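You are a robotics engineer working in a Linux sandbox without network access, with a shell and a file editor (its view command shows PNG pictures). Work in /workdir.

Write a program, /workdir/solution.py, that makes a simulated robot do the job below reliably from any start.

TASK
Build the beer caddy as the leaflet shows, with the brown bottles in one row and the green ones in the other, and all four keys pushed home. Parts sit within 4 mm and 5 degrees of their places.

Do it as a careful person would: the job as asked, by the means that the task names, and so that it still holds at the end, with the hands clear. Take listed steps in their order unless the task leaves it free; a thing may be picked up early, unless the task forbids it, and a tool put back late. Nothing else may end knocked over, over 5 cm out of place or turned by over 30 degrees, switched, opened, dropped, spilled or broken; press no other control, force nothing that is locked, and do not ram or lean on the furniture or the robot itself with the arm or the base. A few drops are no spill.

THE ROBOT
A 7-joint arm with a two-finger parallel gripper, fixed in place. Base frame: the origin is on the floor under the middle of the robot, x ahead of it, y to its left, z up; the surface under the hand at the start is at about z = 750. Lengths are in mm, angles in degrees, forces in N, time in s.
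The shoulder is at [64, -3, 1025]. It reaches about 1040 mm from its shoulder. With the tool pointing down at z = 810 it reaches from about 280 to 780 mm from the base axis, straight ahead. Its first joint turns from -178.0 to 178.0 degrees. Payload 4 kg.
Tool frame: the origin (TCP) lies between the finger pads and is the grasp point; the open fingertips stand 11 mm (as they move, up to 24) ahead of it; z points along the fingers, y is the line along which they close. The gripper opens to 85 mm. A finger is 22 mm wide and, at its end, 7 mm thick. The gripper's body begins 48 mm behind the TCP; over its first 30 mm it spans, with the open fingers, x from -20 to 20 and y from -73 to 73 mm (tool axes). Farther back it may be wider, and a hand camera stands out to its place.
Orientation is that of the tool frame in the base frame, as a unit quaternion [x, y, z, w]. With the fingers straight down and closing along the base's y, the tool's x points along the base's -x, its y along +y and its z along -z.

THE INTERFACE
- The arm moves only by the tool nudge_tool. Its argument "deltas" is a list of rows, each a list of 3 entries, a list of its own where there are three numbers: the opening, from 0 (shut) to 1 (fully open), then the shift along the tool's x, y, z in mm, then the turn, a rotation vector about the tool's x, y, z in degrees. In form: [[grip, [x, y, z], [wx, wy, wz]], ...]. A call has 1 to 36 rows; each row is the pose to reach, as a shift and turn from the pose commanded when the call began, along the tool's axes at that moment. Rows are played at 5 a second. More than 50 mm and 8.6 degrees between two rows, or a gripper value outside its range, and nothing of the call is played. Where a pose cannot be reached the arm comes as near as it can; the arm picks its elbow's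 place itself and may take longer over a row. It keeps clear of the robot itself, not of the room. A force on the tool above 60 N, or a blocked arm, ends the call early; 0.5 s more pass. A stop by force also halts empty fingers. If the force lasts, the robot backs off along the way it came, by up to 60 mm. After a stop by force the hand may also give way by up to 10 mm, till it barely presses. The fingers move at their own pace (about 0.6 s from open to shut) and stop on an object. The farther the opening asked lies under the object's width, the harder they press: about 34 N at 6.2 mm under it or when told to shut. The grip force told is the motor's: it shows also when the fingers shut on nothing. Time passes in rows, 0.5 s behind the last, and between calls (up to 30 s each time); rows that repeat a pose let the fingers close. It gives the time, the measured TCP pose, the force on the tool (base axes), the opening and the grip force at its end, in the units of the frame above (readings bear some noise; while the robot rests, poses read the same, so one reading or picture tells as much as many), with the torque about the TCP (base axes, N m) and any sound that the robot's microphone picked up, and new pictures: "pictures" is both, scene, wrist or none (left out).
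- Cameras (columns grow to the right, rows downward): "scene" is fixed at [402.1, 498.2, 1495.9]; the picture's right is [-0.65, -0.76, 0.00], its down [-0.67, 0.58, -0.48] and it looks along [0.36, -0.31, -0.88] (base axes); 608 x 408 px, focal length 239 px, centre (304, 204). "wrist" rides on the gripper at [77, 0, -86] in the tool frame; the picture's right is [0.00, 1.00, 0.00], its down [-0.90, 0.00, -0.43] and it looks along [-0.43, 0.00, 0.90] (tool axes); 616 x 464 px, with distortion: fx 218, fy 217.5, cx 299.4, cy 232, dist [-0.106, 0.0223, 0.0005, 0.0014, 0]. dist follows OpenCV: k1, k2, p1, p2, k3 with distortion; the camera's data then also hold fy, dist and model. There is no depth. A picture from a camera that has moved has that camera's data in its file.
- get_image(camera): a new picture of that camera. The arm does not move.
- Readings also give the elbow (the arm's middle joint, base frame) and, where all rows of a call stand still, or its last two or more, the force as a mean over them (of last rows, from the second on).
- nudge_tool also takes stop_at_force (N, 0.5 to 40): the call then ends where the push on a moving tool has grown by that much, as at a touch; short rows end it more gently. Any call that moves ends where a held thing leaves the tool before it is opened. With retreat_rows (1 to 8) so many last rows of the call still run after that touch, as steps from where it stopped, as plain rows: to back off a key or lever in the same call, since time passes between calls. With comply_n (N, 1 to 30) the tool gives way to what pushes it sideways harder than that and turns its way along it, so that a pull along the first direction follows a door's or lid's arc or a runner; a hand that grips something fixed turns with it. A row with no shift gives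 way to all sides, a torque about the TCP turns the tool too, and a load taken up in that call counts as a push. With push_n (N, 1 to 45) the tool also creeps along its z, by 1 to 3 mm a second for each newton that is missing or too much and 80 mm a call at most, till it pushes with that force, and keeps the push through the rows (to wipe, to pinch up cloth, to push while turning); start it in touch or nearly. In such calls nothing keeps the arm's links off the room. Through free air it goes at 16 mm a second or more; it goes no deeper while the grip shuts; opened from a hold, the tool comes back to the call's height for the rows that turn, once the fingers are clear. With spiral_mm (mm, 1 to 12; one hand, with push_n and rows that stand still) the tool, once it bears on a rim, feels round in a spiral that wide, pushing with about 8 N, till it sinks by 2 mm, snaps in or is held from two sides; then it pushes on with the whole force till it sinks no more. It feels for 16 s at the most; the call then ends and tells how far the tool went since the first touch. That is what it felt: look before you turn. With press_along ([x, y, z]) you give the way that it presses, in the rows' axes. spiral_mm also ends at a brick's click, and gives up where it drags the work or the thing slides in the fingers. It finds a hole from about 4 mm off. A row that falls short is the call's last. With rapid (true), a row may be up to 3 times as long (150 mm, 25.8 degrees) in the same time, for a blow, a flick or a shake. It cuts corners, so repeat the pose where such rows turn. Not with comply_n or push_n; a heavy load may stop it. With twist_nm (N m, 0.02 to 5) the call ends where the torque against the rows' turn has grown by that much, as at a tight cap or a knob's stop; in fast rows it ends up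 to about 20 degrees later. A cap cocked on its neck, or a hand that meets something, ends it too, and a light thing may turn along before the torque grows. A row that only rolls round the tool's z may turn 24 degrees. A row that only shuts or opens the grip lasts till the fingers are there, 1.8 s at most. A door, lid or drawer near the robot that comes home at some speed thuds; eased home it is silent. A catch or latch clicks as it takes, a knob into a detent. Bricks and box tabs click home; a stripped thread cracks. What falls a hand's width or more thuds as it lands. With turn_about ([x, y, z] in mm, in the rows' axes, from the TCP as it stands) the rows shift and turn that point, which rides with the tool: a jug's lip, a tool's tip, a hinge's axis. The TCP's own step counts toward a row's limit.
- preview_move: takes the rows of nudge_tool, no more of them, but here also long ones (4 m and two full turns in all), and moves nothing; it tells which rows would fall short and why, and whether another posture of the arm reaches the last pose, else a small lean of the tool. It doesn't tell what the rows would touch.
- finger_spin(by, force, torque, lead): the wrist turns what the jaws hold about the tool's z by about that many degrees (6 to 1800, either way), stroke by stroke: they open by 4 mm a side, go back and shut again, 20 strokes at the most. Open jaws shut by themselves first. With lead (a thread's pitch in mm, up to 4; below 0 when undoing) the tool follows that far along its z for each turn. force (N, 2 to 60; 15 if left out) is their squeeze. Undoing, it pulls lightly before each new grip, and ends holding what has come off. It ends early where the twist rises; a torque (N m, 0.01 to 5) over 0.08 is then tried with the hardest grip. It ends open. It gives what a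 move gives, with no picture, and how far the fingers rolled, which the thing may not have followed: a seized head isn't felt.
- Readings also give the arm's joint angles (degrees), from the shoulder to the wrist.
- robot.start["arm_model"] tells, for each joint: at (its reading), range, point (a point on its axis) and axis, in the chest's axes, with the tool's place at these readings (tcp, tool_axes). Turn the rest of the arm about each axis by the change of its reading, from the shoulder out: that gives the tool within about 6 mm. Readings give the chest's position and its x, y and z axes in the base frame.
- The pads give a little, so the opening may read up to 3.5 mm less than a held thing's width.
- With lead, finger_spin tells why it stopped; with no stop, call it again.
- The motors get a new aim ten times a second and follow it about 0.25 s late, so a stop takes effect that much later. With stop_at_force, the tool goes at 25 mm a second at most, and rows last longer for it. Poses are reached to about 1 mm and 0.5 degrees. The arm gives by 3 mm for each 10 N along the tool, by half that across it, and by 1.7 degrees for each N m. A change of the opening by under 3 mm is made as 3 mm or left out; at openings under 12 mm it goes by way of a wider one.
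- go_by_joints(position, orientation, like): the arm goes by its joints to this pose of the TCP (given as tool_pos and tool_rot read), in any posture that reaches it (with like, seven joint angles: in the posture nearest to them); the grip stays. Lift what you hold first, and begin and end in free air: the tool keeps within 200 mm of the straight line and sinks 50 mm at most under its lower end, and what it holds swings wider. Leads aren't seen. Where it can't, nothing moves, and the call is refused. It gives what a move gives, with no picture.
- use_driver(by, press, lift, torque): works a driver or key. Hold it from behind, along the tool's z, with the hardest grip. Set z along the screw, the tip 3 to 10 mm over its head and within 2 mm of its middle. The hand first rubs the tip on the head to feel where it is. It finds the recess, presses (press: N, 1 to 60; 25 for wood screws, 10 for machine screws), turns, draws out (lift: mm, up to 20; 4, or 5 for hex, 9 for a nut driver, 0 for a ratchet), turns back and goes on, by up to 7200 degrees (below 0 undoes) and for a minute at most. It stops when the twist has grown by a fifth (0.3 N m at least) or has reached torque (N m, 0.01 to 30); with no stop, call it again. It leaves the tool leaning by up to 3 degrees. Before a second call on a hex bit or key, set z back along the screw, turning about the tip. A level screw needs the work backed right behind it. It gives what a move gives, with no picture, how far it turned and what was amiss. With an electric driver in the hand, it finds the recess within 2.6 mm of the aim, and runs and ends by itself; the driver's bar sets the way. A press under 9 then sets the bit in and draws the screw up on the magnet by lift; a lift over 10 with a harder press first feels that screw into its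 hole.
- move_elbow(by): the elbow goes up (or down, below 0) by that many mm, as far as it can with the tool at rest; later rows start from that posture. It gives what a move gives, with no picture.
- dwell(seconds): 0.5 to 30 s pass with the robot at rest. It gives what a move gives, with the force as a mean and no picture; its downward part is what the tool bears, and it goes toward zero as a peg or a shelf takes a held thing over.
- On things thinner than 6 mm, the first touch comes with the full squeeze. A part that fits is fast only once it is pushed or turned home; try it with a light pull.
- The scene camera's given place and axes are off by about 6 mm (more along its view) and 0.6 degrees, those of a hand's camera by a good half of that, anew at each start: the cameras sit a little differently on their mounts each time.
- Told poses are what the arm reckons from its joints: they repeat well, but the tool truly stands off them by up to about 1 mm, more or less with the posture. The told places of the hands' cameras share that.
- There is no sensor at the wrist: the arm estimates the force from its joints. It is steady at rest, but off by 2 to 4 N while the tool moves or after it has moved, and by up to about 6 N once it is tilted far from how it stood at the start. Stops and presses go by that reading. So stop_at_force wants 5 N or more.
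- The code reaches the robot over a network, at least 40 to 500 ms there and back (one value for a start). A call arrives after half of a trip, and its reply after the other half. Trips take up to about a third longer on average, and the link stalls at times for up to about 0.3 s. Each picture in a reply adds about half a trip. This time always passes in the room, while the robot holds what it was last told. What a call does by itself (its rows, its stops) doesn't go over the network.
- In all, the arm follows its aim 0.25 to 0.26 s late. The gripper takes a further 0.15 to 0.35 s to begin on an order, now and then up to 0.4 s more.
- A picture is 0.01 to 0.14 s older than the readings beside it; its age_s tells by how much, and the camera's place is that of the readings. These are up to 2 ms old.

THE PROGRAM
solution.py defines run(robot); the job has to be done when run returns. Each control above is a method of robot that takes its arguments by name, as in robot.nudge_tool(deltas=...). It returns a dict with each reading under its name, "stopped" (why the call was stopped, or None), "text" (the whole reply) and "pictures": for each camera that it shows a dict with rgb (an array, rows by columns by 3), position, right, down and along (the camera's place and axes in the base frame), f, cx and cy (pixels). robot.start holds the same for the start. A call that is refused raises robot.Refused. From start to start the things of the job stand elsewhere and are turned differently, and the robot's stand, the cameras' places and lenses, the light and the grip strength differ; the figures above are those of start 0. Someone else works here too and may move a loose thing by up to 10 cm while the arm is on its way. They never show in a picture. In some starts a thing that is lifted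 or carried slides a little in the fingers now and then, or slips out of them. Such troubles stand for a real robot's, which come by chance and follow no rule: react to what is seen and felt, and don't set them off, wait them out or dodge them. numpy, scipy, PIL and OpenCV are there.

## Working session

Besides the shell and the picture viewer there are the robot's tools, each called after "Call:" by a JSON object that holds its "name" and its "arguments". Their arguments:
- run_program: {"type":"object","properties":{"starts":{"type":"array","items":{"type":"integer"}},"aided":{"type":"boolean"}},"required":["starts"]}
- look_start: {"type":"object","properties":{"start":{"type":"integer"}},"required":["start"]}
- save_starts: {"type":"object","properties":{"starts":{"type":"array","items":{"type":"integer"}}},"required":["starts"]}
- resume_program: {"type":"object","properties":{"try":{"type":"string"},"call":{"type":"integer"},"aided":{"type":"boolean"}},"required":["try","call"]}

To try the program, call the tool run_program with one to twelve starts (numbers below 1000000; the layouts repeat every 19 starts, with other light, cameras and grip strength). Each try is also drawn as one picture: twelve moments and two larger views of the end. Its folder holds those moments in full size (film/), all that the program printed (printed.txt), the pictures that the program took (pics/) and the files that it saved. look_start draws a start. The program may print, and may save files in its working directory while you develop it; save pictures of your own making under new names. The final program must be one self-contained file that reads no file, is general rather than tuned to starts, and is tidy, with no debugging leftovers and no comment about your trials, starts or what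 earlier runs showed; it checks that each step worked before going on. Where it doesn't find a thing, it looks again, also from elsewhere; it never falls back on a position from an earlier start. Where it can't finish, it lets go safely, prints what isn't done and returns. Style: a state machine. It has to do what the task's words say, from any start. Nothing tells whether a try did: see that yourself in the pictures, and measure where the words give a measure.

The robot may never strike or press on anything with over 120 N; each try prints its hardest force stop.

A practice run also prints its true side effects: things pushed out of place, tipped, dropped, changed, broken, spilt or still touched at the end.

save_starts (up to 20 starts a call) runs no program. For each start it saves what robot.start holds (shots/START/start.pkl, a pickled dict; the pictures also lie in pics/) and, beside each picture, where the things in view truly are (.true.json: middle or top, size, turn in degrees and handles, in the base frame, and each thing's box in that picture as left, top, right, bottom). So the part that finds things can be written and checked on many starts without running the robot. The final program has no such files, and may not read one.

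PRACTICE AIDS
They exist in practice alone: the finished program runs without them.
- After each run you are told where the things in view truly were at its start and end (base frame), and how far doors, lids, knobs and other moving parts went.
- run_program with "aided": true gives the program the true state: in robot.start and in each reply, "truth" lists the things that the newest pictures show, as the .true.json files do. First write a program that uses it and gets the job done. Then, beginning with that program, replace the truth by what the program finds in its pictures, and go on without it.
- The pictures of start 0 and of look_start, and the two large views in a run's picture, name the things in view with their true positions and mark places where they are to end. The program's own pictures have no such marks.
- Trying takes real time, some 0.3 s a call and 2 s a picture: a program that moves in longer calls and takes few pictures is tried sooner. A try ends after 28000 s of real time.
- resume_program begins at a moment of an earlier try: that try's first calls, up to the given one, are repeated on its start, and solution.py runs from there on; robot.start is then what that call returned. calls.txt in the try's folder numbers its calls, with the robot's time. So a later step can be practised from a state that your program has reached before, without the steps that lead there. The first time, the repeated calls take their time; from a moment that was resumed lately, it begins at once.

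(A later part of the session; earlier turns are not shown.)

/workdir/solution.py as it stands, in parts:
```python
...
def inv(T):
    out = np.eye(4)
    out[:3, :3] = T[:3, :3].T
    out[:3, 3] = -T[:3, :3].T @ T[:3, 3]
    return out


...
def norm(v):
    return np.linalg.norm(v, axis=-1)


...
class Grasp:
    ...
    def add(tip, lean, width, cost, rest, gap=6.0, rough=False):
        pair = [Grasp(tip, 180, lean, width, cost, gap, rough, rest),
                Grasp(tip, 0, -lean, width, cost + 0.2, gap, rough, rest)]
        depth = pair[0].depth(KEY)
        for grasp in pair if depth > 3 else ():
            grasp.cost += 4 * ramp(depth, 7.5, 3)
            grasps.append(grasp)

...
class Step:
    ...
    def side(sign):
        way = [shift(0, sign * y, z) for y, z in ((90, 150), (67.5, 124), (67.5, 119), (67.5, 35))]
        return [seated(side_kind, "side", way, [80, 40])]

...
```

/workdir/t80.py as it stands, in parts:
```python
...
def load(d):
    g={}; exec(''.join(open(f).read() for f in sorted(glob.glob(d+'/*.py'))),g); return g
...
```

View /workdir/runs/047_start133/film.png

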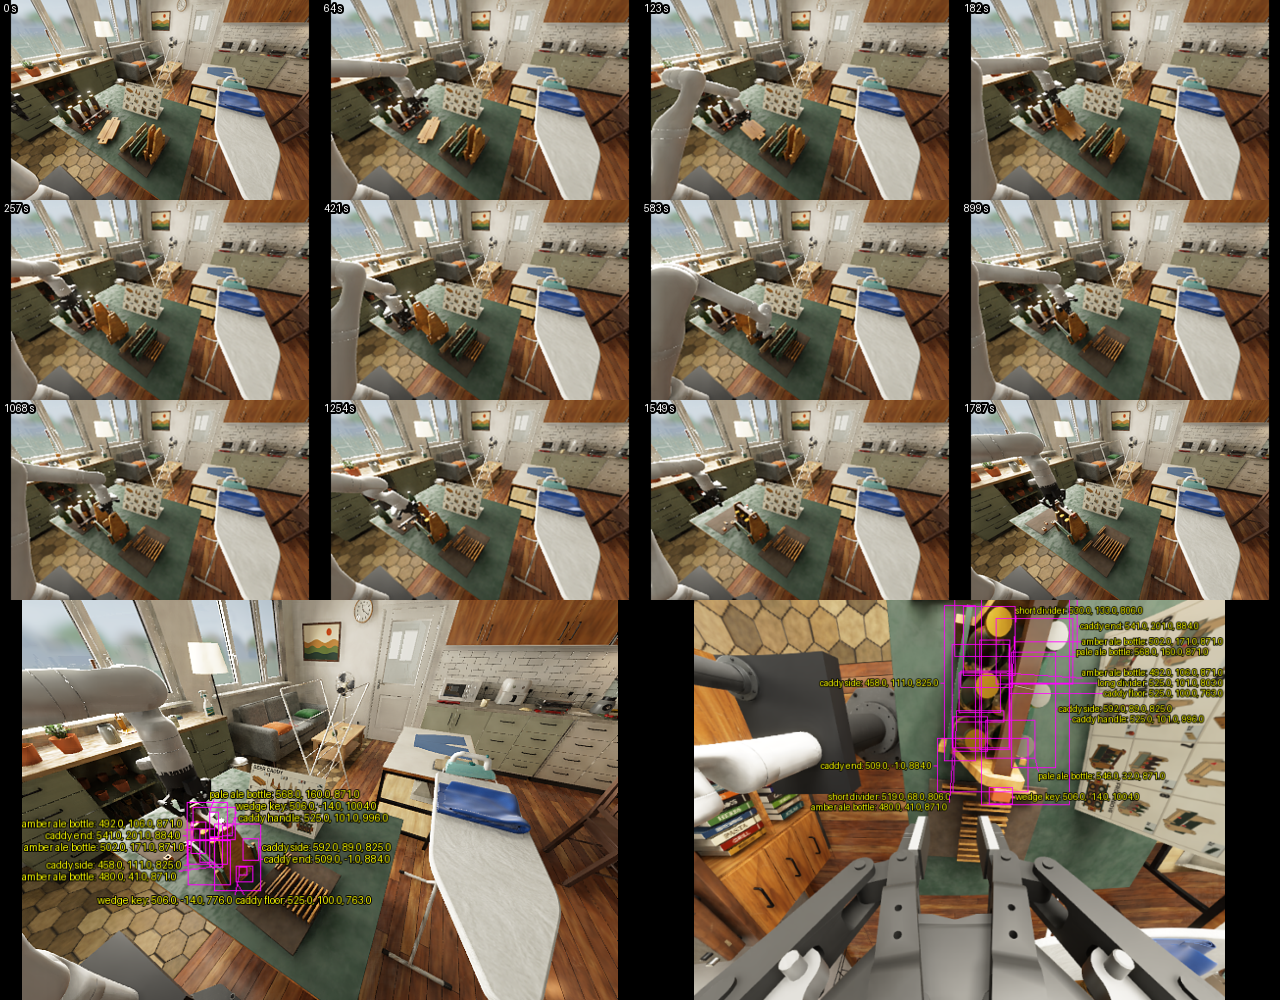

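```bash
cd /workdir && cat > chk047.py <<'EOF'
import numpy as np
D={
126:"F 497 -50 763 79;E 478 -151 884 -101;S 564 -63 825 79;D 491 -82 806 -100;E 516 50 884 -101;S 431 -38 825 79;D 504 -18 806 -101;L 497 -50 803 79;H 497 -51 996 -100;K 519 64 776 -101;K 477 -165 1004 80;K 518 63 1004 -101;K 475 -164 776 80;A 467 -46 871 0;A 476 20 871 0;A 452 -108 871 0",
127:"F 446 92 763 90;E 445 -11 884 -90;S 378 91 825 90;D 446 59 806 -89;E 446 194 884 -90;S 513 91 825 90;D 446 125 806 -90;H 445 92 996 90;K 446 -24 776 90;K 445 -24 1004 89;A 412 158 871 0;A 413 27 871 0;A 414 90 871 0;P 480 156 871 0;P 479 28 871 0;P 481 92 871 0",
128:"F 522 1 763 91;E 523 -101 884 -89;S 590 1 825 91;D 523 -32 806 -89;E 521 103 884 -89;S 455 0 825 91;D 522 34 806 -90;L 522 1 803 91;H 523 1 996 91;K 524 -115 1004 91;K 523 -115 776 -90;K 521 116 1004 91;A 489 -66 871 0;A 490 65 871 0;A 489 1 871 0;P 555 65 871 0",
129:"F 447 59 763 -90;E 448 161 884 -90;S 514 58 825 89;D 447 92 806 -90;E 446 -43 884 -90;S 379 59 825 90;D 447 26 806 -91;H 447 58 996 -90;K 446 -58 1004 -91;K 448 174 1004 90;K 446 -57 776 90;A 481 58 871 0;A 480 -7 871 0;A 481 124 871 0;P 413 -6 871 0;P 413 125 871 0",
130:"F 497 -30 763 90;E 497 -131 884 -90;S 565 -29 825 -90;D 497 3 806 -91;E 497 73 884 -90;S 429 -29 825 90;D 497 -63 806 -88;L 497 -30 803 90;H 497 -28 996 -90;K 497 -144 1004 90;K 497 87 1004 -90;K 497 -146 776 90;K 497 86 776 -90;A 463 36 871 0;A 461 -94 871 0;A 464 -29 871 0",
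131:"F 445 -97 763 -90;E 444 5 884 -90;S 377 -97 825 90;E 445 -199 884 -90;S 512 -97 825 90;H 445 -96 996 90;K 444 19 1004 -90;K 446 -213 1004 -90;K 445 -213 776 -89;K 444 19 776 -90;A 477 -162 871 0;A 479 -96 871 0;A 477 -32 871 0;P 411 -32 871 0;P 411 -161 871 0;P 411 -96 871 0",
132:"F 499 50 763 90;E 499 -52 884 -90;S 567 50 825 90;D 500 17 806 -89;E 499 152 884 -90;S 431 50 825 -90;D 499 83 806 -90;L 499 50 803 -90;H 499 49 996 90;K 498 -66 1004 -90;K 499 -66 776 -90;K 498 165 1004 90;A 466 116 871 0;A 466 -15 871 0;A 467 50 871 0;P 533 116 871 0",
133:"F 525 100 763 81;E 509 -1 884 -99;S 458 111 825 -99;D 519 68 806 -99;E 541 201 884 -99;S 592 89 825 81;D 530 133 806 -99;L 525 101 803 81;H 525 101 996 81;K 506 -14 1004 -99;K 506 -14 776 81;A 502 171 871 0;A 480 41 871 0;A 492 106 871 0;P 568 160 871 0;P 546 32 871 0",
134:"F 420 12 763 -90;E 421 -90 884 -90;S 353 11 825 90;D 421 -21 806 -90;E 420 114 884 -90;S 488 12 825 90;D 420 45 806 -93;L 420 12 803 90;H 421 12 996 -90;K 421 -104 1004 -90;K 421 -104 776 90;K 420 128 1004 -90;A 388 -54 871 0;A 386 78 871 0;A 388 13 871 0;P 453 75 871 0",
135:"F 445 -58 763 91;E 447 -160 884 -89;S 513 -56 825 91;E 443 44 884 -89;S 377 -59 825 91;H 445 -56 996 91;K 443 60 1004 -89;K 447 -173 1004 91;K 448 -174 776 -89;A 411 7 871 0;A 414 -123 871 0;A 413 -58 871 0;P 479 -121 871 0;P 478 8 871 0;P 479 -57 871 0",
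136:"F 522 16 763 -100;E 505 -83 884 -100;S 589 5 825 80;D 528 49 806 -100;E 540 117 884 -100;S 456 28 825 -100;D 516 -16 806 -100;L 522 17 803 -100;H 522 16 996 80;K 502 -98 776 -100;K 542 130 1004 80;K 502 -97 1004 80;A 478 -42 871 0;A 500 87 871 0;A 490 21 871 0;P 566 75 871 0",
137:"F 420 -93 763 91;E 422 -195 884 -89;S 488 -92 825 91;E 418 9 884 -89;S 352 -95 825 91;L 420 -93 803 91;H 420 -92 996 91;K 418 24 1004 -89;K 422 -208 1004 91;K 423 -209 776 92;K 417 23 776 -89;A 388 -158 871 0;A 388 -94 871 0;A 385 -29 871 0;P 455 -157 871 0;P 452 -94 871 0",
}
B=[(x,y,871) for x in(-65.6,0,65.6) for y in(-33,33)]
SE=dict(F=[(0,0,763)],E=[(102,0,884),(-102,0,884)],S=[(0,67.5,825),(0,-67.5,825)],D=[(32.2,0,806),(-32.2,0,806)],L=[(0,0,803)],H=[(0,0,996)],
 K=[(x,0,z) for x in(-115.4,115.4) for z in(776,1004)],A=B,P=B)
for s,t in D.items():
    rows=[(r.split()[0],*map(float,r.split()[1:])) for r in t.split(';')]
    _,fx,fy,_,a=rows[0]; c,n=np.cos(np.radians(a)),np.sin(np.radians(a))
    worst=(0,'');wa=0;side={'A':set(),'P':set()}
    for k,x,y,z,b in rows:
        p=np.array([c*(x-fx)+n*(y-fy),-n*(x-fx)+c*(y-fy),z])
        e=min(np.linalg.norm(p-q) for q in SE[k]); worst=max(worst,(round(e,1),k))
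        if k in side: side[k].add(int(np.sign(p[1])))
        else: wa=max(wa,abs((b-a+90)%180-90))
    cnt={k:sum(r[0]==k for r in rows) for k in 'KDLAP'}
    print(s,'worst mm',worst,'worst deg',wa,side,cnt)
EOF
python3 chk047.py; sed -n 2700,2760p solution.py; tail -n 14 runs/047_start133/calls.txt | cut -c1-200; ls runs/047_start133/pics | tail -n 12
```

```text
126 worst mm (np.float64(3.3), 'A') worst deg 1.0 {'A': {1}, 'P': set()} {'K': 4, 'D': 2, 'L': 1, 'A': 3, 'P': 0}
127 worst mm (np.float64(2.2), 'A') worst deg 1.0 {'A': {1}, 'P': {-1}} {'K': 2, 'D': 2, 'L': 0, 'A': 3, 'P': 3}
128 worst mm (np.float64(2.5), 'P') worst deg 1.0 {'A': {1}, 'P': {-1}} {'K': 3, 'D': 2, 'L': 1, 'A': 3, 'P': 1}
129 worst mm (np.float64(1.9), 'K') worst deg 1.0 {'A': {1}, 'P': {-1}} {'K': 3, 'D': 2, 'L': 0, 'A': 3, 'P': 2}
130 worst mm (np.float64(3.4), 'A') worst deg 2.0 {'A': {1}, 'P': set()} {'K': 4, 'D': 2, 'L': 1, 'A': 3, 'P': 0}
131 worst mm (np.float64(1.9), 'P') worst deg 1.0 {'A': {1}, 'P': {-1}} {'K': 4, 'D': 0, 'L': 0, 'A': 3, 'P': 3}
132 worst mm (np.float64(1.3), 'D') worst deg 1.0 {'A': {1}, 'P': {-1}} {'K': 3, 'D': 2, 'L': 1, 'A': 3, 'P': 1}
133 worst mm (np.float64(2.4), 'P') worst deg 0 {'A': {1}, 'P': {-1}} {'K': 2, 'D': 2, 'L': 1, 'A': 3, 'P': 2}
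134 worst mm (np.float64(2.6), 'P') worst deg 3.0 {'A': {-1}, 'P': {1}} {'K': 3, 'D': 2, 'L': 1, 'A': 3, 'P': 1}
135 worst mm (np.float64(2.6), 'K') worst deg 0 {'A': {1}, 'P': {-1}} {'K': 3, 'D': 0, 'L': 0, 'A': 3, 'P': 3}
136 worst mm (np.float64(1.6), 'E') worst deg 0 {'A': {-1}, 'P': {1}} {'K': 3, 'D': 2, 'L': 1, 'A': 3, 'P': 1}
137 worst mm (np.float64(1.9), 'P') worst deg 1.0 {'A': {1}, 'P': {-1}} {'K': 4, 'D': 0, 'L': 1, 'A': 3, 'P': 2}
            raise Trouble("the " + thing.kind.name + " has slipped out")
        arm.grip(max(transfer.grasp.opening, 16))
        if step.kind is long_kind and step.seat is not None:
            arm.grip(GUIDING_OPENING)
        if step.seat is None:
            aside = (arm.pose @ self.held - step.way[-1] @ transfer.put)[:2, 3]
            thing.pose, thing.strayed = shift(*aside) @ step.rest @ transfer.put, thing in self.world.panels()
        else:
            thing.seat = step.seat
            self.world.set_caddy(self.world.floor.pose)
        self.held, self.way_out = None, []
        self.back_off(arm.aim)
        if step.seat is not None:
            return self.verify
        return self.survey if transfer.attempts else functools.partial(self.examine, [thing] * thing.strayed)

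    def verify(self):
        """Looks whether the part is in its seat, in doubt from more sides. One that is short of it is pushed on,
        and else put in again."""
        world, transfer = self.world, self.transfer
        thing, step = transfer.thing, transfer.step
        views = [self.arm.view()]
        fit = fit_seat(views, world, thing, step.along)
        if fit.error > 0.55 or fit.share < 0.55 or fit.count < 20:
            views = self.look_at(thing, 2, (260, 330, 400), views)
            fit = fit_seat(views, world, thing, step.along)
        if fit.share < 0.25:
            thing.seat = None
            raise Trouble("the " + thing.kind.name + " is not in its place")
        world.set_caddy(fit.caddy, world.sway + fit.values[0] if thing.kind is handle_kind else fit.sway)
        if thing.kind is long_kind and abs(fit.values[3]) > 5 and transfer.retakes < 4:
            thing.pose = fit.pose
            transfer.retakes += 1
            return self.straighten
        if fit.error > 0.9 and transfer.retakes < 3:
            gate, end = step.placed(world.floor.pose, world.sway)[-2:]
            in_line = norm(np.cross(fit.values[:3], step.along)) < 3 and norm(fit.values[3:6]) < 8
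            thing.seat, thing.pose, transfer.take = None, fit.pose, transfer.put
            transfer.exit = None if in_line and transfer.retakes != 1 else [shift(*(gate - end)[:3, 3])]
            transfer.retakes += 1
            return self.pick
        if fit.error > 1:
            print("Not done well: the", thing.kind.name, "seems to be off its place")
        if thing.kind is handle_kind:
            self.jobs[-2:] = sorted(self.jobs[-2:], key=lambda job: -job[0].seat[0, 3] * world.sway)
        self.done += 1
        self.troubles, self.moves, self.shunned, self.last = 0, 0, [], transfer
        return self.plan

    def straighten(self):
        """Stands up the long divider, which has tipped over in its groove. The hand leans away from the side."""
        arm, transfer, caddy = self.arm, self.transfer, self.world.floor.pose
        side = np.sign(carry(inv(caddy), transfer.thing.middle)[1])
        upright = caddy @ transfer.step.seat @ transfer.put @ transfer.grasp.hold
        beside = caddy @ shift(0, 20 * side, 68) @ turn(x=10 * side) @ shift(z=-62) @ inv(caddy) @ upright
        self.travel(beside @ shift(z=-30))
        self.way_out = [upright, beside, beside @ shift(z=-30)]
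        arm.grip(34)
        self.guarded(beside, upright, step=5)
        arm.grip(0)
        self.held = inv(transfer.grasp.hold)
768 1764.8 s get_image
769 1767.3 s nudge_tool
770 1767.4 s get_image
771 1769.5 s nudge_tool
772 1770.5 s nudge_tool
773 1773.1 s nudge_tool
774 1774.5 s nudge_tool
775 1775.9 s nudge_tool
776 1776.9 s nudge_tool
777 1777.9 s nudge_tool
778 1779.1 s nudge_tool
779 1781.9 s nudge_tool
780 1782.0 s get_image
781 1787.3 s nudge_tool
816_wrist.json
816_wrist.png
820_wrist.json
820_wrist.png
824_wrist.json
824_wrist.png
828_wrist.json
828_wrist.png
830_wrist.json
830_wrist.png
840_wrist.json
840_wrist.png
```

```bash
cd /workdir && cat dev.py | head -80; ls runs/046_start125; sed -n 2760,2818p solution.py; python3 - <<'EOF'
import json,glob
f=sorted(glob.glob('shots/*/pics/*.true.json'))[0]
d=json.load(open(f)); print(f,type(d),len(d)); print(json.dumps(d)[:900])
print(max(len(json.load(open(f))) for f in glob.glob('shots/*/pics/*.true.json')))
EOF
```

```text
import glob,json,pickle,os,sys
exec(''.join(open(f).read() for f in sorted(glob.glob('/workdir/src/*.py'))))
NOMINAL=shift(77,0,-86); NOMINAL[:3,:3]=np.array([[0,1,0],[-0.9027,0,-0.4303],[-0.4303,0,0.9027]]).T
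def loadview(path,mount,opening=85.):
    d=json.load(open(path+'.json')); d['rgb']=cv2.imread(path+'.png')[...,::-1]
    if not isinstance(mount,Camera): c=Camera(); c.mount=mount; mount=c
    v=View(d,mount,None,opening); v.tool=v.told@inv(NOMINAL)
    return v
def overlay(v,things,s=3,crop=None,others=(),pad=25):
    im=cv2.resize(v.rgb[...,::-1].astype('u1'),None,fx=s,fy=s,interpolation=cv2.INTER_CUBIC); al=[]
    for sh,T in things:
        P=carry(T,sh.edges(carry(inv(T),v.eye))[0]); ok=v.sees(P,list(things)+list(others))
        for u in v.pixels(P[ok]):
            c=((u+.5)*s-.5); al.append(c); cv2.circle(im,(int(c[0]*16),int(c[1]*16)),12,(255,0,255),-1,cv2.LINE_AA,4)
    if crop is None and al:
        al=np.array(al); l,t=np.maximum(al.min(0)-pad*s,0).astype(int); r,b=(al.max(0)+pad*s).astype(int); return im[t:b,l:r]
    if crop is None: return im
    l,t,r,b=[int(c*s) for c in crop]; return im[t:b,l:r]
def tile(ims,cols,out='v/a.png'):
    rows=[]
    for j in range(0,len(ims),cols):
        H=max(i.shape[0] for i in ims[j:j+cols]); rows.append(np.hstack([cv2.copyMakeBorder(i,0,H-i.shape[0],0,4,0) for i in ims[j:j+cols]]))
    W=max(r.shape[1] for r in rows); cv2.imwrite(out,np.vstack([cv2.copyMakeBorder(r,0,4,0,W-r.shape[1],0) for r in rows]))
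def rectv(v,T,xr,yr,s=4,grid=10,lab=20,axes=(0,1),gamma=1):
    xs=np.arange(xr[0],xr[1],1/s); ys=np.arange(yr[1],yr[0],-1/s); X,Y=np.meshgrid(xs,ys)
    P=T[:3,3]+X[...,None]*T[:3,axes[0]]+Y[...,None]*T[:3,axes[1]]; u=v.pixels(P).astype('f4')
    im=cv2.remap(v.rgb[...,::-1].astype('u1'),u[...,0],u[...,1],cv2.INTER_CUBIC); im=(255*(im/255.)**gamma).astype('u1')
    if grid:
        ov=im.copy()
        for g in range(int(np.ceil(xr[0]/grid))*grid,int(xr[1])+1,grid): a=int(round((g-xr[0])*s)); cv2.line(ov,(a,0),(a,len(ys)),(255,255,0),1)
        for g in range(int(np.ceil(yr[0]/grid))*grid,int(yr[1])+1,grid): a=int(round((yr[1]-g)*s)); cv2.line(ov,(0,a),(len(xs),a),(255,255,0),1)
        im=cv2.addWeighted(im,.7,ov,.3,0)
        for g in range(int(np.ceil(xr[0]/lab))*lab,int(xr[1])+1,lab): cv2.putText(im,str(g),(int((g-xr[0])*s)+1,12),0,.42,(255,0,255),1)
        for g in range(int(np.ceil(yr[0]/lab))*lab,int(yr[1])+1,lab): cv2.putText(im,str(g),(1,int((yr[1]-g)*s)-1),0,.42,(255,0,255),1)
    return im
def edge_report(views,shape,T,others=(),reach=2.5,minn=6):
    """per straight edge: least-squares 3D offset of the picture edges"""
    groups={}
    for v in views:
        pts,ways=shape.edges(carry(inv(T),v.eye)); P=carry(T,pts); ok=v.sees(P,[(shape,T)]+list(others))
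        if not ok.any(): continue
        tgt,ac,con=find_edges(v,P[ok],ways[ok]@T[:3,:3].T,reach)
        at=v.pixels(P[ok]); r=np.sum((tgt-at)*ac,1)
        J=np.array([np.sum((v.pixels(P[ok]+.1*T[:3,k])-at)*ac,1)/.1 for k in range(3)]).T
        for p,w,ri,j,c in zip(pts[ok],ways[ok],r,J,con):
            if c<8: continue
            w=w*np.sign(w[np.argmax(np.abs(w))]); key=tuple(np.round(np.r_[w,p-w*(p@w)],1)+0.); groups.setdefault(key,[]).append(np.r_[j,ri])
    for k,g in sorted(groups.items()):
        g=np.array(g)
        if len(g)<minn: continue
        w=np.ones(len(g))
        for _ in range(6):
            A=(g[:,:3].T*w)@g[:,:3]+np.eye(3)*.05; d=np.linalg.solve(A,g[:,:3].T@(w*g[:,3])); e=g[:,3]-g[:,:3]@d; w=1/(1+(e/.4)**2)
        sd=np.sqrt(np.diag(np.linalg.inv(A)))*.4
        print('dir',*[float(x) for x in k[:3]],'at',*[float(x) for x in k[3:]],'n',len(g),'off',' '.join('%5.2f'%x if s<.5 else '    -' for x,s in zip(d,sd)),'med %.2f'%np.median(np.abs(e)))
np.set_printoptions(precision=2,suppress=True,linewidth=160)
def survey_paths(k): return [f[:-4] for f in sorted(glob.glob(f'/workdir/sv/{k}/*_wrist.png'))][1:]
def truth(k):
    out={}
    for f in glob.glob(f'/workdir/shots/{k}/pics/*.true.json'):
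        for t in json.load(open(f))['things']:
            if not any(np.allclose(t['centre'],u['centre']) for u in out.get(t['name'],[])): out.setdefault(t['name'],[]).append(t)
    return out
def cal_views(k):
    c=pickle.load(open('/workdir/cal.pkl','rb'))[k]
    cam=Camera(); cam.mount=c['mount']; vs=[loadview(p,cam) for p in survey_paths(k)]; balance(vs)
    return c,vs
def gridded(im,xr,yr,s,grid=20):
    ov=im.copy(); H,W=im.shape[:2]
    for g in range(int(np.ceil(xr[0]/grid))*grid,int(xr[1])+1,grid): a=int(round((g-xr[0])*s)); cv2.line(ov,(a,0),(a,H),(255,255,0),1)
    for g in range(int(np.ceil(yr[0]/grid))*grid,int(yr[1])+1,grid): a=int(round((yr[1]-g)*s)); cv2.line(ov,(0,a),(W,a),(255,255,0),1)
    im=cv2.addWeighted(im,.8,ov,.2,0)
    for g in range(int(np.ceil(xr[0]/grid/2))*grid*2,int(xr[1])+1,grid*2): cv2.putText(im,str(g),(int((g-xr[0])*s)+1,12),0,.42,(255,0,255),1)
    for g in range(int(np.ceil(yr[0]/grid/2))*grid*2,int(yr[1])+1,grid*2): cv2.putText(im,str(g),(1,int((yr[1]-g)*s)-1),0,.42,(255,0,255),1)
    return im
def load_world(k):
    o=pickle.load(open('/workdir/worlds.pkl','rb'))[k]; w=World(); w.rack,w.tray,w.leaflet=o['rack'],o['tray'],o['leaflet']
    w.floor=Thing(floor_kind,o['F']); w.floor.seat=np.eye(4)
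    w.things=[w.floor,Thing(handle_kind,w.tray@HANDLE_REST)]+[Thing(kd,w.rack@T) for kd,T in RACK_SLOTS]+[Thing(kd,T) for kd,n in ((brown_kind,'B'),(green_kind,'G'),(key_kind,'K')) for T in o[n]]
    w.table=find_table(Chart(cal_views(k)[1])); return w
calls.txt
detail.txt
film
film.png
log.pkl
pics
printed.txt
solution.py
st
        self.held = inv(transfer.grasp.hold)
        return self.release

    # ------------------------------------------------------------ states: troubles, and the end

    def recover(self):
        """Backs out. A part that is still held is tried once more, then put back; else the robot takes stock anew."""
        arm, transfer = self.arm, self.transfer
        way_out, self.way_out = chain(self.way_out or [arm.aim, raised(arm.aim, 15)], 5), []
        dropped_in = False
        if not self.holding():
            if self.held is not None and transfer.step.seat is not None:
                dropped_in = norm((arm.pose - self.way()[-1])[:2, 3]) < 15
                way_out = chain([arm.aim, arm.aim @ shift(z=-STANDOFF)], 5) if dropped_in else way_out
            if self.held is not None and transfer.thing in self.world.panels():
                transfer.thing.pose = self.world.lowered(transfer.thing.shape, arm.pose @ self.held)
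                transfer.thing.strayed = True
            self.held = None
            if arm.opening == 0 and transfer:
                arm.grip(max(transfer.grasp.opening, 16))
        nearest = np.argmin([norm((T - arm.pose)[:3, 3]) for T in way_out])
        arm.move(*way_out[nearest:], step=6, stop_at_force=30, free=True)
        if dropped_in:
            transfer.thing.seat = transfer.step.seat
            self.world.set_caddy(self.world.floor.pose)
            return self.verify
        if not self.holding():
            self.held = None
            return self.rise if self.troubles < PATIENCE else self.finish
        if transfer.step.joined:
            transfer.thing.seat = transfer.origin
            return self.let_go
        transfer.attempts += 1
        if transfer.attempts > 4 or self.troubles > PATIENCE:
            return self.let_go
        if transfer.attempts == 2:
            self.shunned += [(transfer.thing, transfer.grasp)] * (self.troubles > 3)
            transfer.step, transfer.put = return_step(transfer.thing.kind, transfer.home), np.eye(4)
        return self.carry

    def let_go(self):
        """Lowers a part that can't be put anywhere till something bears it, and opens."""
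        arm = self.arm
        if not self.transfer.step.joined:
            arm.move(raised(arm.aim, TABLE - arm.aim[2, 3]), step=5, stop_at_force=8)
        arm.grip(max(self.transfer.grasp.opening, 16))
        self.transfer.thing.pose, self.held = arm.pose @ self.held, None
        self.back_off(arm.aim)
        return self.rise if self.troubles < PATIENCE else self.finish

    def finish(self):
        self.troubles = PATIENCE + 2
        self.travel(SURVEY[1])
        return None


def run(robot):
    job = Job(robot)
    job.run(job.rise)
shots/0/pics/000_scene.true.json <class 'dict'> 2
{"time_s": 0.0, "things": [{"name": "caddy floor", "centre": [512.0, 131.0, 763.0], "size": [272.0, 124.0, 26.0], "yaw": 25.0, "tilt": 0, "foot_top_z": [750.0, 776.0], "box": [323, 197, 406, 252]}, {"name": "caddy end", "centre": [528.0, -338.0, 892.0], "size": [12.0, 172.0, 268.0], "yaw": -95.0, "tilt": 0, "foot_top_z": [758.0, 1026.0], "box": [428, 90, 491, 166]}, {"name": "caddy side", "centre": [536.0, -250.0, 798.0], "size": [244.0, 9.0, 80.0], "yaw": -5.0, "tilt": 0, "foot_top_z": [758.0, 838.0], "box": [405, 128, 463, 184]}, {"name": "short divider", "centre": [468.0, -111.0, 788.0], "size": [6.0, 124.0, 60.0], "yaw": -95.0, "tilt": 0, "foot_top_z": [758.0, 818.0], "box": [405, 172, 439, 206]}, {"name": "caddy end", "centre": [532.0, -294.0, 892.0], "size": [12.0, 172.0, 268.0], "yaw": -95.0, "tilt": 0, "foot_top_z": [758.0, 1026.0], "box": [420, 96, 482, 165]}, {"name": "caddy si
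2
```

```bash
cd /workdir && grep -n "class \|    def " src/f_arm.py | head -60; grep -n "def look_at" -A32 src/h_job.py; grep -n "def __init__" -A22 src/h_job.py | head -70
```

```text
73:class Arm:
79:    def __init__(self, robot):
86:    def read(self, reply):
93:    def forget_aim(self):
96:    def learn_aim(self):
102:    def play(self, poses, opening=None, free=False, **options):
121:    def move(self, *goals, step=40.0, **options):
124:    def lift_elbow(self):
132:    def twisted(self):
137:    def untwist(self, height):
143:    def give(self, force):
148:    def grip(self, opening):
152:    def view(self):
73:    def look_at(self, thing, count, distances, earlier=()):
74-        views = list(earlier)
75-        for _ in range(count):
76-            goal = viewpoint(self.world, self.arm, thing, views, distances)
77-            if goal is not None:
78-                self.travel(goal)
79-                views.append(self.arm.view())
80-        return views
81-
82-    def way(self):
83-        """The tool's poses that take the held part along its step."""
84-        transfer, world = self.transfer, self.world
85-        return [T @ transfer.put @ inv(self.held) for T in transfer.step.placed(world.floor.pose, world.sway)]
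86-
87-    def heading(self):
88-        """The direction of the step's last leg."""
89-        gate, end = self.way()[-2:]
90-        return (end - gate)[:3, 3] / norm((end - gate)[:3, 3])
91-
92-    def short_of(self, goal, along):
93-        return (goal[:3, 3] - self.arm.pose[:3, 3]) @ along
94-
95-    def touch(self, goal, along, force=7.0):
96-        """Goes to a pose and a little beyond, till something bears the tool. Returns how far beyond that was."""
97-        push = self.arm.give(force * along)
98-        for count in (1, 2, 3):
99-            aim = shift(*count * push) @ goal
100-            stopped = not self.arm.move(aim, step=3, stop_at_force=force + 9)
101-            if stopped or self.short_of(aim, along) > 0.45 * push @ along:
102-                break
103-        return -self.short_of(goal, along)
104-
105-    def confirm(self, thing, found, pose):
23:    def __init__(self, robot):
24-        self.arm, self.world, self.jobs = Arm(robot), World(), leaflet_jobs()
25-        self.done = 0
26-        self.transfer = self.last = self.steps = self.held = self.sighting = None
27-        self.way_out, self.shunned, self.troubles, self.moves = [], [], 0, 0
28-
29-    def run(self, state):
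30-        while state:
31-            try:
32-                state = state()
33-            except Exception as trouble:
34-                print("Trouble:", trouble)
35-                self.troubles += 1
36-                state = self.recover if self.troubles < PATIENCE + 3 else None
37-        if self.done < len(self.jobs):
38-            print("Not done:", ", ".join(job[0].title for job in self.jobs[self.done:]))
39-
40-    # ------------------------------------------------------------ moving and looking
41-
42-    def stages(self, goal, space=None):
43-        """A free way to a pose: rows, each lot with its options."""
44-        arm, load, table, carried = self.arm, None, None, []
45-        if self.held is not None:
```

```bash
cd /workdir && grep -n "^SURVEY" -A3 solution.py; cat > look_end.py <<'EOF'
import numpy as np
from scipy.spatial.transform import Rotation as R
B=[(x,y,871) for x in(-65.6,0,65.6) for y in(-33,33)]
SE={'caddy floor':[(0,0,763)],'caddy end':[(102,0,884),(-102,0,884)],'caddy side':[(0,67.5,825),(0,-67.5,825)],
 'short divider':[(32.2,0,806),(-32.2,0,806)],'long divider':[(0,0,803)],'caddy handle':[(0,0,996)],
 'wedge key':[(x,0,z) for x in(-115.4,115.4) for z in(776,1004)],'amber ale bottle':B,'pale ale bottle':B}
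def run(robot):
    seen={}
    def note(r):
        t=r.get('truth') or []
        t=t['things'] if isinstance(t,dict) else t
        for u in t:
            if 'centre' in u and u['name'] in SE: seen[(u['name'],*np.round(np.array(u['centre'])/1))]=u
    r=robot.get_image(camera='scene'); note(r)
    r=robot.get_image(camera='wrist'); note(r)
    r=robot.dwell(seconds=0.5)
    F=[u for u in seen.values() if u['name']=='caddy floor'][0]
    c=np.array(F['centre']); a=np.radians(F['yaw']); ex=np.array([np.cos(a),np.sin(a),0]); ey=np.array([-np.sin(a),np.cos(a),0])
    def go(p,pic='wrist'):
        nonlocal r
        d=R.from_quat(r['tool_rot']).inv().apply(p-np.array(r['tool_pos'])); n=max(int(np.ceil(np.linalg.norm(d)/35)),1)
        r=robot.nudge_tool(deltas=[[0.5,(d*(i+1)/n).tolist(),[0,0,0]] for i in range(n)],pictures=pic); note(r)
    go(np.r_[r['tool_pos'][:2],1110],'none')
    ey=ey*np.sign(ey[0])
    for x,y in [(-260,0),(-260,130),(0,150),(260,130),(260,0),(0,0)]:
        p=c+x*ex+y*ey; p[2]=1110; go(p)
    got={}
    for u in seen.values():
        q=np.array(u['centre'])-c; p=np.array([q@ex,q@np.array([-np.sin(a),np.cos(a),0]),u['centre'][2]])
        e=[np.linalg.norm(p-s) for s in SE[u['name']]]; k=int(np.argmin(e))
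        ang=0 if 'bottle' in u['name'] else abs((u['yaw']-F['yaw']+90)%180-90)
        got[(u['name'],k)]=(min(e),ang,u.get('tilt',0),p)
    print('parts',len(got),'of 19; worst mm %.1f yaw %.0f tilt %.0f'%tuple(max(g[i] for g in got.values()) for i in range(3)))
    print('counts',{n:sum(k[0]==n for k in got) for n in SE})
    print('rows',{n[:5]:sorted({int(np.sign(g[3][1])) for k,g in got.items() if k[0]==n}) for n in SE if 'bottle' in n})
    print('keys',[np.round(g[3]).astype(int).tolist() for k,g in got.items() if k[0]=='wedge key'])
    print('over 2.5 mm or 2 deg',[(k[0],round(float(g[0]),1),g[1],g[2]) for k,g in got.items() if g[0]>2.5 or max(g[1:3])>2])
EOF
cp look_end.py solution.py; for s in 126 127 128 129 130 131 132 133 134 135 136 137; do echo $s $(tail -n1 runs/047_start$s/calls.txt); done
```

```text
2240:SURVEY = [hand_pose(point, heading) for point, heading in (
2241-    ((430, -280, 1130), -125), ((450, 0, 1130), -90), ((430, 330, 1130), -50), ((430, 470, 1110), -75),
2242-    ((540, 330, 1080), 205), ((600, 60, 1080), 180), ((470, 180, 1130), 105), ((470, -150, 1130), 75))]
2243-LOOKOUT = 1130.0
126 670 1636.6 s nudge_tool
127 591 1352.1 s nudge_tool
128 670 1557.5 s nudge_tool
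129 628 1584.0 s nudge_tool
130 640 1501.5 s nudge_tool
131 588 1424.4 s nudge_tool
132 678 1709.3 s nudge_tool
133 781 1787.3 s nudge_tool
134 639 1521.0 s nudge_tool
135 736 1945.7 s nudge_tool
136 762 2128.3 s nudge_tool
137 607 1569.6 s nudge_tool
```

Call:
{"name": "resume_program", "arguments": {"try": "047_start133", "call": 781, "aided": true}}

```text
start 133: the program ran to its end; ended at 1803 s after 10 calls; force stops 0; side effects: none; picture: runs/048_start133/film.png
truly, at the start (base frame, mm): caddy floor middle [512.0, 131.0, 763.0], turned 25.0 degrees; caddy end middle [528.0, -337.0, 892.0], turned -95.0 degrees; caddy side middle [536.0, -250.0, 798.0], turned -5.0 degrees; short divider middle [468.0, -111.0, 788.0], turned -95.0 degrees; caddy end middle [532.0, -294.0, 892.0], turned -95.0 degrees; caddy side middle [540.0, -206.0, 798.0], turned -5.0 degrees; short divider middle [627.0, -125.0, 788.0], turned -95.0 degrees; long divider middle [544.0, -162.0, 790.0], turned -5.0 degrees; caddy handle middle [528.0, 378.0, 778.0], turned 1.0 degrees; wedge key middle [545.0, 341.0, 780.0], turned 67.0 degrees; wedge key middle [439.0, 284.0, 772.0], turned -126.0 degrees; wedge key middle [448.0, 329.0, 780.0], turned 47.0 degrees; wedge key middle [717.0, 402.0, 772.0], turned -33.0 degrees; amber ale bottle middle [447.0, 447.0, 853.0], turned -144.0 degrees; amber ale bottle middle [527.0, 447.0, 853.0], turned -89.0 degrees; amber ale bottle middle [632.0, 448.0, 853.0], turned -89.0 degrees
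truly, at the end (base frame, mm): caddy floor middle [525.0, 100.0, 763.0], turned 81.0 degrees; caddy end middle [509.0, -1.0, 884.0], turned -99.0 degrees; caddy side middle [458.0, 111.0, 825.0], turned -99.0 degrees; caddy end middle [541.0, 201.0, 884.0], turned -99.0 degrees; caddy side middle [592.0, 89.0, 825.0], turned 81.0 degrees; short divider middle [530.0, 133.0, 806.0], turned -99.0 degrees; caddy handle middle [525.0, 101.0, 996.0], turned 81.0 degrees; wedge key middle [506.0, -14.0, 1004.0], turned -99.0 degrees; wedge key middle [506.0, -14.0, 776.0], turned 81.0 degrees; wedge key middle [543.0, 215.0, 1004.0], turned -99.0 degrees; amber ale bottle middle [502.0, 171.0, 871.0], turned -178.0 degrees; amber ale bottle middle [480.0, 41.0, 871.0], turned -158.0 degrees; amber ale bottle middle [492.0, 106.0, 871.0], turned -113.0 degrees; pale ale bottle middle [568.0, 160.0, 871.0], turned -151.0 degrees; pale ale bottle middle [546.0, 32.0, 871.0], turned 123.0 degrees; pale ale bottle middle [558.0, 97.0, 871.0], turned 180.0 degrees
parts 19 of 19; worst mm 2.4 yaw 0 tilt 0
counts {'caddy floor': 1, 'caddy end': 2, 'caddy side': 2, 'short divider': 2, 'long divider': 1, 'caddy handle': 1, 'wedge key': 4, 'amber ale bottle': 3, 'pale ale bottle': 3}
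rows {'amber': [1], 'pale ': [-1]}
keys [[-116, 1, 1004], [-116, 1, 776], [116, 0, 776], [116, 0, 1004]]
over 2.5 mm or 2 deg []
```

Call:
{"name": "resume_program", "arguments": {"try": "047_start137", "call": 607, "aided": true}}

```text
start 137: the program ran to its end; ended at 1590 s after 10 calls; force stops 0; side effects: none; picture: runs/049_start137/film.png
truly, at the start (base frame, mm): caddy floor middle [527.0, -99.0, 763.0], turned 92.0 degrees; caddy end middle [481.0, -526.0, 892.0], turned -88.0 degrees; caddy side middle [479.0, -438.0, 798.0], turned 2.0 degrees; short divider middle [395.0, -308.0, 788.0], turned -88.0 degrees; caddy end middle [480.0, -482.0, 892.0], turned -88.0 degrees; caddy side middle [478.0, -394.0, 798.0], turned 2.0 degrees; short divider middle [555.0, -304.0, 788.0], turned -88.0 degrees; long divider middle [476.0, -350.0, 790.0], turned 2.0 degrees; caddy handle middle [473.0, 183.0, 778.0], turned 0.0 degrees; wedge key middle [353.0, 129.0, 782.0], turned -90.0 degrees; wedge key middle [550.0, 248.0, 780.0], turned -172.0 degrees; wedge key middle [395.0, 103.0, 780.0], turned 107.0 degrees; wedge key middle [659.0, 149.0, 772.0], turned -94.0 degrees; amber ale bottle middle [328.0, 256.0, 853.0], turned 160.0 degrees; amber ale bottle middle [473.0, 252.0, 853.0], turned -90.0 degrees; amber ale bottle middle [551.0, 110.0, 853.0], turned -54.0 degrees
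truly, at the end (base frame, mm): caddy floor middle [420.0, -93.0, 763.0], turned 91.0 degrees; caddy end middle [422.0, -195.0, 884.0], turned -89.0 degrees; caddy side middle [488.0, -92.0, 825.0], turned 91.0 degrees; caddy end middle [418.0, 9.0, 884.0], turned -89.0 degrees; caddy side middle [352.0, -95.0, 825.0], turned 91.0 degrees; short divider middle [420.0, -60.0, 806.0], turned -89.0 degrees; caddy handle middle [420.0, -92.0, 996.0], turned 91.0 degrees; wedge key middle [418.0, 24.0, 1004.0], turned -89.0 degrees; wedge key middle [422.0, -208.0, 1004.0], turned 91.0 degrees; wedge key middle [423.0, -209.0, 776.0], turned 92.0 degrees; amber ale bottle middle [388.0, -158.0, 871.0], turned 101.0 degrees; amber ale bottle middle [388.0, -94.0, 871.0], turned -150.0 degrees; amber ale bottle middle [385.0, -29.0, 871.0], turned -83.0 degrees; pale ale bottle middle [455.0, -157.0, 871.0], turned -164.0 degrees; pale ale bottle middle [452.0, -94.0, 871.0], turned -149.0 degrees; pale ale bottle middle [452.0, -27.0, 871.0], turned 122.0 degrees
parts 19 of 19; worst mm 1.9 yaw 1 tilt 0
counts {'caddy floor': 1, 'caddy end': 2, 'caddy side': 2, 'short divider': 2, 'long divider': 1, 'caddy handle': 1, 'wedge key': 4, 'amber ale bottle': 3, 'pale ale bottle': 3}
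rows {'amber': [1], 'pale ': [-1]}
keys [[117, 0, 1004], [-115, 0, 1004], [-116, -1, 776], [116, 1, 776]]
over 2.5 mm or 2 deg []
```

Call:
{"name": "resume_program", "arguments": {"try": "047_start136", "call": 762, "aided": true}}

```text
start 136: the program ran to its end; ended at 2152 s after 10 calls; force stops 0; side effects: none; picture: runs/050_start136/film.png
truly, at the start (base frame, mm): caddy floor middle [611.0, 6.0, 763.0], turned -172.0 degrees; caddy end middle [563.0, -405.0, 892.0], turned -96.0 degrees; caddy side middle [571.0, -318.0, 798.0], turned -6.0 degrees; short divider middle [505.0, -178.0, 788.0], turned -96.0 degrees; caddy end middle [567.0, -361.0, 892.0], turned -96.0 degrees; caddy side middle [576.0, -274.0, 798.0], turned -6.0 degrees; short divider middle [664.0, -194.0, 788.0], turned -96.0 degrees; long divider middle [580.0, -230.0, 790.0], turned -6.0 degrees; caddy handle middle [580.0, 279.0, 778.0], turned -2.0 degrees; wedge key middle [588.0, 206.0, 780.0], turned -179.0 degrees; wedge key middle [483.0, 160.0, 757.0], turned 117.0 degrees; wedge key middle [659.0, 200.0, 769.0], turned 72.0 degrees; wedge key middle [732.0, 197.0, 780.0], turned -82.0 degrees; amber ale bottle middle [478.0, 352.0, 853.0], turned -92.0 degrees; amber ale bottle middle [604.0, 338.0, 853.0], turned -96.0 degrees; amber ale bottle middle [704.0, 352.0, 853.0], turned -39.0 degrees
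truly, at the end (base frame, mm): caddy floor middle [522.0, 16.0, 763.0], turned -100.0 degrees; caddy end middle [505.0, -83.0, 884.0], turned -100.0 degrees; caddy side middle [589.0, 5.0, 825.0], turned 80.0 degrees; short divider middle [528.0, 49.0, 806.0], turned -100.0 degrees; caddy end middle [540.0, 117.0, 884.0], turned -100.0 degrees; caddy side middle [456.0, 28.0, 825.0], turned -100.0 degrees; caddy handle middle [522.0, 16.0, 996.0], turned 80.0 degrees; wedge key middle [502.0, -98.0, 776.0], turned -100.0 degrees; wedge key middle [542.0, 130.0, 1004.0], turned 80.0 degrees; wedge key middle [502.0, -97.0, 1004.0], turned 80.0 degrees; amber ale bottle middle [478.0, -42.0, 871.0], turned -132.0 degrees; amber ale bottle middle [500.0, 87.0, 871.0], turned -120.0 degrees; amber ale bottle middle [490.0, 21.0, 871.0], turned -49.0 degrees; pale ale bottle middle [566.0, 75.0, 871.0], turned -42.0 degrees; pale ale bottle middle [545.0, -53.0, 871.0], turned 98.0 degrees; pale ale bottle middle [553.0, 12.0, 871.0], turned -89.0 degrees
parts 19 of 19; worst mm 2.3 yaw 0 tilt 1
counts {'caddy floor': 1, 'caddy end': 2, 'caddy side': 2, 'short divider': 2, 'long divider': 1, 'caddy handle': 1, 'wedge key': 4, 'amber ale bottle': 3, 'pale ale bottle': 3}
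rows {'amber': [-1], 'pale ': [1]}
keys [[116, 0, 776], [-116, 0, 1004], [115, 0, 1004], [-117, 0, 776]]
over 2.5 mm or 2 deg []
```

Call:
{"name": "resume_program", "arguments": {"try": "047_start135", "call": 736, "aided": true}}

```text
start 135: the program ran to its end; ended at 1966 s after 10 calls; force stops 0; side effects: none; picture: runs/051_start135/film.png
truly, at the start (base frame, mm): caddy floor middle [513.0, -92.0, 763.0], turned 36.0 degrees; caddy end middle [506.0, -487.0, 892.0], turned -88.0 degrees; caddy side middle [502.0, -399.0, 798.0], turned 2.0 degrees; short divider middle [418.0, -270.0, 788.0], turned -88.0 degrees; caddy end middle [504.0, -443.0, 892.0], turned -88.0 degrees; caddy side middle [501.0, -355.0, 798.0], turned 2.0 degrees; short divider middle [578.0, -265.0, 788.0], turned -88.0 degrees; long divider middle [499.0, -311.0, 790.0], turned 2.0 degrees; caddy handle middle [480.0, 221.0, 778.0], turned 0.0 degrees; wedge key middle [564.0, 116.0, 761.0], turned 20.0 degrees; wedge key middle [398.0, 186.0, 780.0], turned 94.0 degrees; wedge key middle [520.0, 167.0, 782.0], turned -90.0 degrees; wedge key middle [637.0, 116.0, 772.0], turned 5.0 degrees; amber ale bottle middle [375.0, 290.0, 853.0], turned -90.0 degrees; amber ale bottle middle [480.0, 290.0, 853.0], turned -90.0 degrees; amber ale bottle middle [762.0, 296.0, 777.0], turned 84.0 degrees
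truly, at the end (base frame, mm): caddy floor middle [445.0, -58.0, 763.0], turned 91.0 degrees; caddy end middle [447.0, -160.0, 884.0], turned -89.0 degrees; caddy side middle [513.0, -56.0, 825.0], turned 91.0 degrees; caddy end middle [443.0, 44.0, 884.0], turned -89.0 degrees; caddy side middle [377.0, -59.0, 825.0], turned 91.0 degrees; short divider middle [445.0, -25.0, 806.0], turned -89.0 degrees; caddy handle middle [445.0, -56.0, 996.0], turned 91.0 degrees; wedge key middle [443.0, 60.0, 1004.0], turned -89.0 degrees; wedge key middle [447.0, -173.0, 1004.0], turned 91.0 degrees; wedge key middle [448.0, -174.0, 776.0], turned -89.0 degrees; amber ale bottle middle [411.0, 7.0, 871.0], turned -134.0 degrees; amber ale bottle middle [414.0, -123.0, 871.0], turned -134.0 degrees; amber ale bottle middle [413.0, -58.0, 871.0], turned 124.0 degrees; pale ale bottle middle [479.0, -121.0, 871.0], turned 46.0 degrees; pale ale bottle middle [478.0, 8.0, 871.0], turned -134.0 degrees; pale ale bottle middle [479.0, -57.0, 871.0], turned -36.0 degrees
parts 19 of 19; worst mm 2.6 yaw 1 tilt 0
counts {'caddy floor': 1, 'caddy end': 2, 'caddy side': 2, 'short divider': 2, 'long divider': 1, 'caddy handle': 1, 'wedge key': 4, 'amber ale bottle': 3, 'pale ale bottle': 3}
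rows {'amber': [1], 'pale ': [-1]}
keys [[118, 0, 1004], [-115, 0, 1004], [-116, -1, 776], [116, 1, 776]]
over 2.5 mm or 2 deg [('wedge key', 2.6, 0.0, 0)]
```

Call:
{"name": "resume_program", "arguments": {"try": "047_start134", "call": 639, "aided": true}}

```text
start 134: the program ran to its end; ended at 1540 s after 10 calls; force stops 0; side effects: none; picture: runs/052_start134/film.png
truly, at the start (base frame, mm): caddy floor middle [518.0, -25.0, 763.0], turned -30.0 degrees; caddy end middle [487.0, -414.0, 892.0], turned -85.0 degrees; caddy side middle [480.0, -327.0, 798.0], turned 5.0 degrees; short divider middle [390.0, -202.0, 788.0], turned -85.0 degrees; caddy end middle [484.0, -371.0, 892.0], turned -85.0 degrees; caddy side middle [477.0, -283.0, 798.0], turned 5.0 degrees; short divider middle [549.0, -189.0, 788.0], turned -85.0 degrees; long divider middle [473.0, -239.0, 790.0], turned 5.0 degrees; caddy handle middle [502.0, 276.0, 778.0], turned -1.0 degrees; wedge key middle [573.0, 315.0, 780.0], turned 153.0 degrees; wedge key middle [336.0, 255.0, 772.0], turned 88.0 degrees; wedge key middle [572.0, 163.0, 757.0], turned -53.0 degrees; wedge key middle [621.0, 170.0, 772.0], turned -37.0 degrees; amber ale bottle middle [407.0, 338.0, 853.0], turned -74.0 degrees; amber ale bottle middle [503.0, 345.0, 853.0], turned -91.0 degrees; amber ale bottle middle [639.0, 344.0, 853.0], turned 72.0 degrees
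truly, at the end (base frame, mm): caddy floor middle [420.0, 12.0, 763.0], turned -90.0 degrees; caddy end middle [421.0, -90.0, 884.0], turned -90.0 degrees; caddy side middle [353.0, 11.0, 825.0], turned 90.0 degrees; caddy end middle [420.0, 114.0, 884.0], turned -90.0 degrees; caddy side middle [488.0, 12.0, 825.0], turned 90.0 degrees; short divider middle [420.0, 45.0, 806.0], turned -93.0 degrees; caddy handle middle [421.0, 12.0, 996.0], turned -90.0 degrees; wedge key middle [421.0, -104.0, 1004.0], turned -90.0 degrees; wedge key middle [421.0, -104.0, 776.0], turned 90.0 degrees; wedge key middle [420.0, 128.0, 1004.0], turned -90.0 degrees; amber ale bottle middle [388.0, -54.0, 871.0], turned -118.0 degrees; amber ale bottle middle [386.0, 78.0, 871.0], turned -120.0 degrees; amber ale bottle middle [388.0, 13.0, 871.0], turned 42.0 degrees; pale ale bottle middle [453.0, 75.0, 871.0], turned -139.0 degrees; pale ale bottle middle [454.0, -54.0, 871.0], turned -68.0 degrees; pale ale bottle middle [453.0, 11.0, 871.0], turned -105.0 degrees
parts 19 of 19; worst mm 2.6 yaw 3 tilt 0
counts {'caddy floor': 1, 'caddy end': 2, 'caddy side': 2, 'short divider': 2, 'long divider': 1, 'caddy handle': 1, 'wedge key': 4, 'amber ale bottle': 3, 'pale ale bottle': 3}
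rows {'amber': [-1], 'pale ': [1]}
keys [[116, 1, 1004], [116, 1, 776], [-116, 0, 1004], [-116, -1, 776]]
over 2.5 mm or 2 deg [('short divider', 0.8, 3.0, 0), ('pale ale bottle', 2.6, 0, 0)]
```

Call:
{"name": "resume_program", "arguments": {"try": "047_start132", "call": 678, "aided": true}}

```text
start 132: the program ran to its end; ended at 1729 s after 10 calls; force stops 0; side effects: none; picture: runs/053_start132/film.png
truly, at the start (base frame, mm): caddy floor middle [635.0, 54.0, 763.0], turned 81.0 degrees; caddy end middle [561.0, -381.0, 892.0], turned -92.0 degrees; caddy side middle [564.0, -293.0, 798.0], turned -2.0 degrees; short divider middle [488.0, -159.0, 788.0], turned -92.0 degrees; caddy end middle [562.0, -337.0, 892.0], turned -92.0 degrees; caddy side middle [565.0, -249.0, 798.0], turned -2.0 degrees; short divider middle [648.0, -164.0, 788.0], turned -92.0 degrees; long divider middle [567.0, -205.0, 790.0], turned -2.0 degrees; caddy handle middle [589.0, 316.0, 778.0], turned -4.0 degrees; wedge key middle [592.0, 198.0, 757.0], turned -91.0 degrees; wedge key middle [516.0, 195.0, 761.0], turned -7.0 degrees; wedge key middle [407.0, 308.0, 772.0], turned -171.0 degrees; wedge key middle [791.0, 362.0, 772.0], turned 24.0 degrees; amber ale bottle middle [508.0, 377.0, 853.0], turned 171.0 degrees; amber ale bottle middle [624.0, 381.0, 853.0], turned -94.0 degrees; amber ale bottle middle [698.0, 378.0, 853.0], turned -94.0 degrees
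truly, at the end (base frame, mm): caddy floor middle [499.0, 50.0, 763.0], turned 90.0 degrees; caddy end middle [499.0, -52.0, 884.0], turned -90.0 degrees; caddy side middle [567.0, 50.0, 825.0], turned 90.0 degrees; caddy end middle [499.0, 152.0, 884.0], turned -90.0 degrees; caddy side middle [431.0, 50.0, 825.0], turned -90.0 degrees; short divider middle [499.0, 83.0, 806.0], turned -90.0 degrees; caddy handle middle [499.0, 49.0, 996.0], turned 90.0 degrees; wedge key middle [498.0, -66.0, 1004.0], turned -90.0 degrees; wedge key middle [499.0, -66.0, 776.0], turned -90.0 degrees; wedge key middle [498.0, 165.0, 1004.0], turned 90.0 degrees; amber ale bottle middle [466.0, 116.0, 871.0], turned 140.0 degrees; amber ale bottle middle [466.0, -15.0, 871.0], turned -153.0 degrees; amber ale bottle middle [467.0, 50.0, 871.0], turned -93.0 degrees; pale ale bottle middle [533.0, 116.0, 871.0], turned 21.0 degrees; pale ale bottle middle [532.0, -13.0, 871.0], turned -39.0 degrees; pale ale bottle middle [534.0, 50.0, 871.0], turned -109.0 degrees
parts 19 of 19; worst mm 2.6 yaw 1 tilt 1
counts {'caddy floor': 1, 'caddy end': 2, 'caddy side': 2, 'short divider': 2, 'long divider': 1, 'caddy handle': 1, 'wedge key': 4, 'amber ale bottle': 3, 'pale ale bottle': 3}
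rows {'amber': [1], 'pale ': [-1]}
keys [[-116, 1, 1004], [116, 0, 776], [-116, 0, 776], [115, 1, 1004]]
over 2.5 mm or 2 deg [('pale ale bottle', 2.6, 0, 0)]
```

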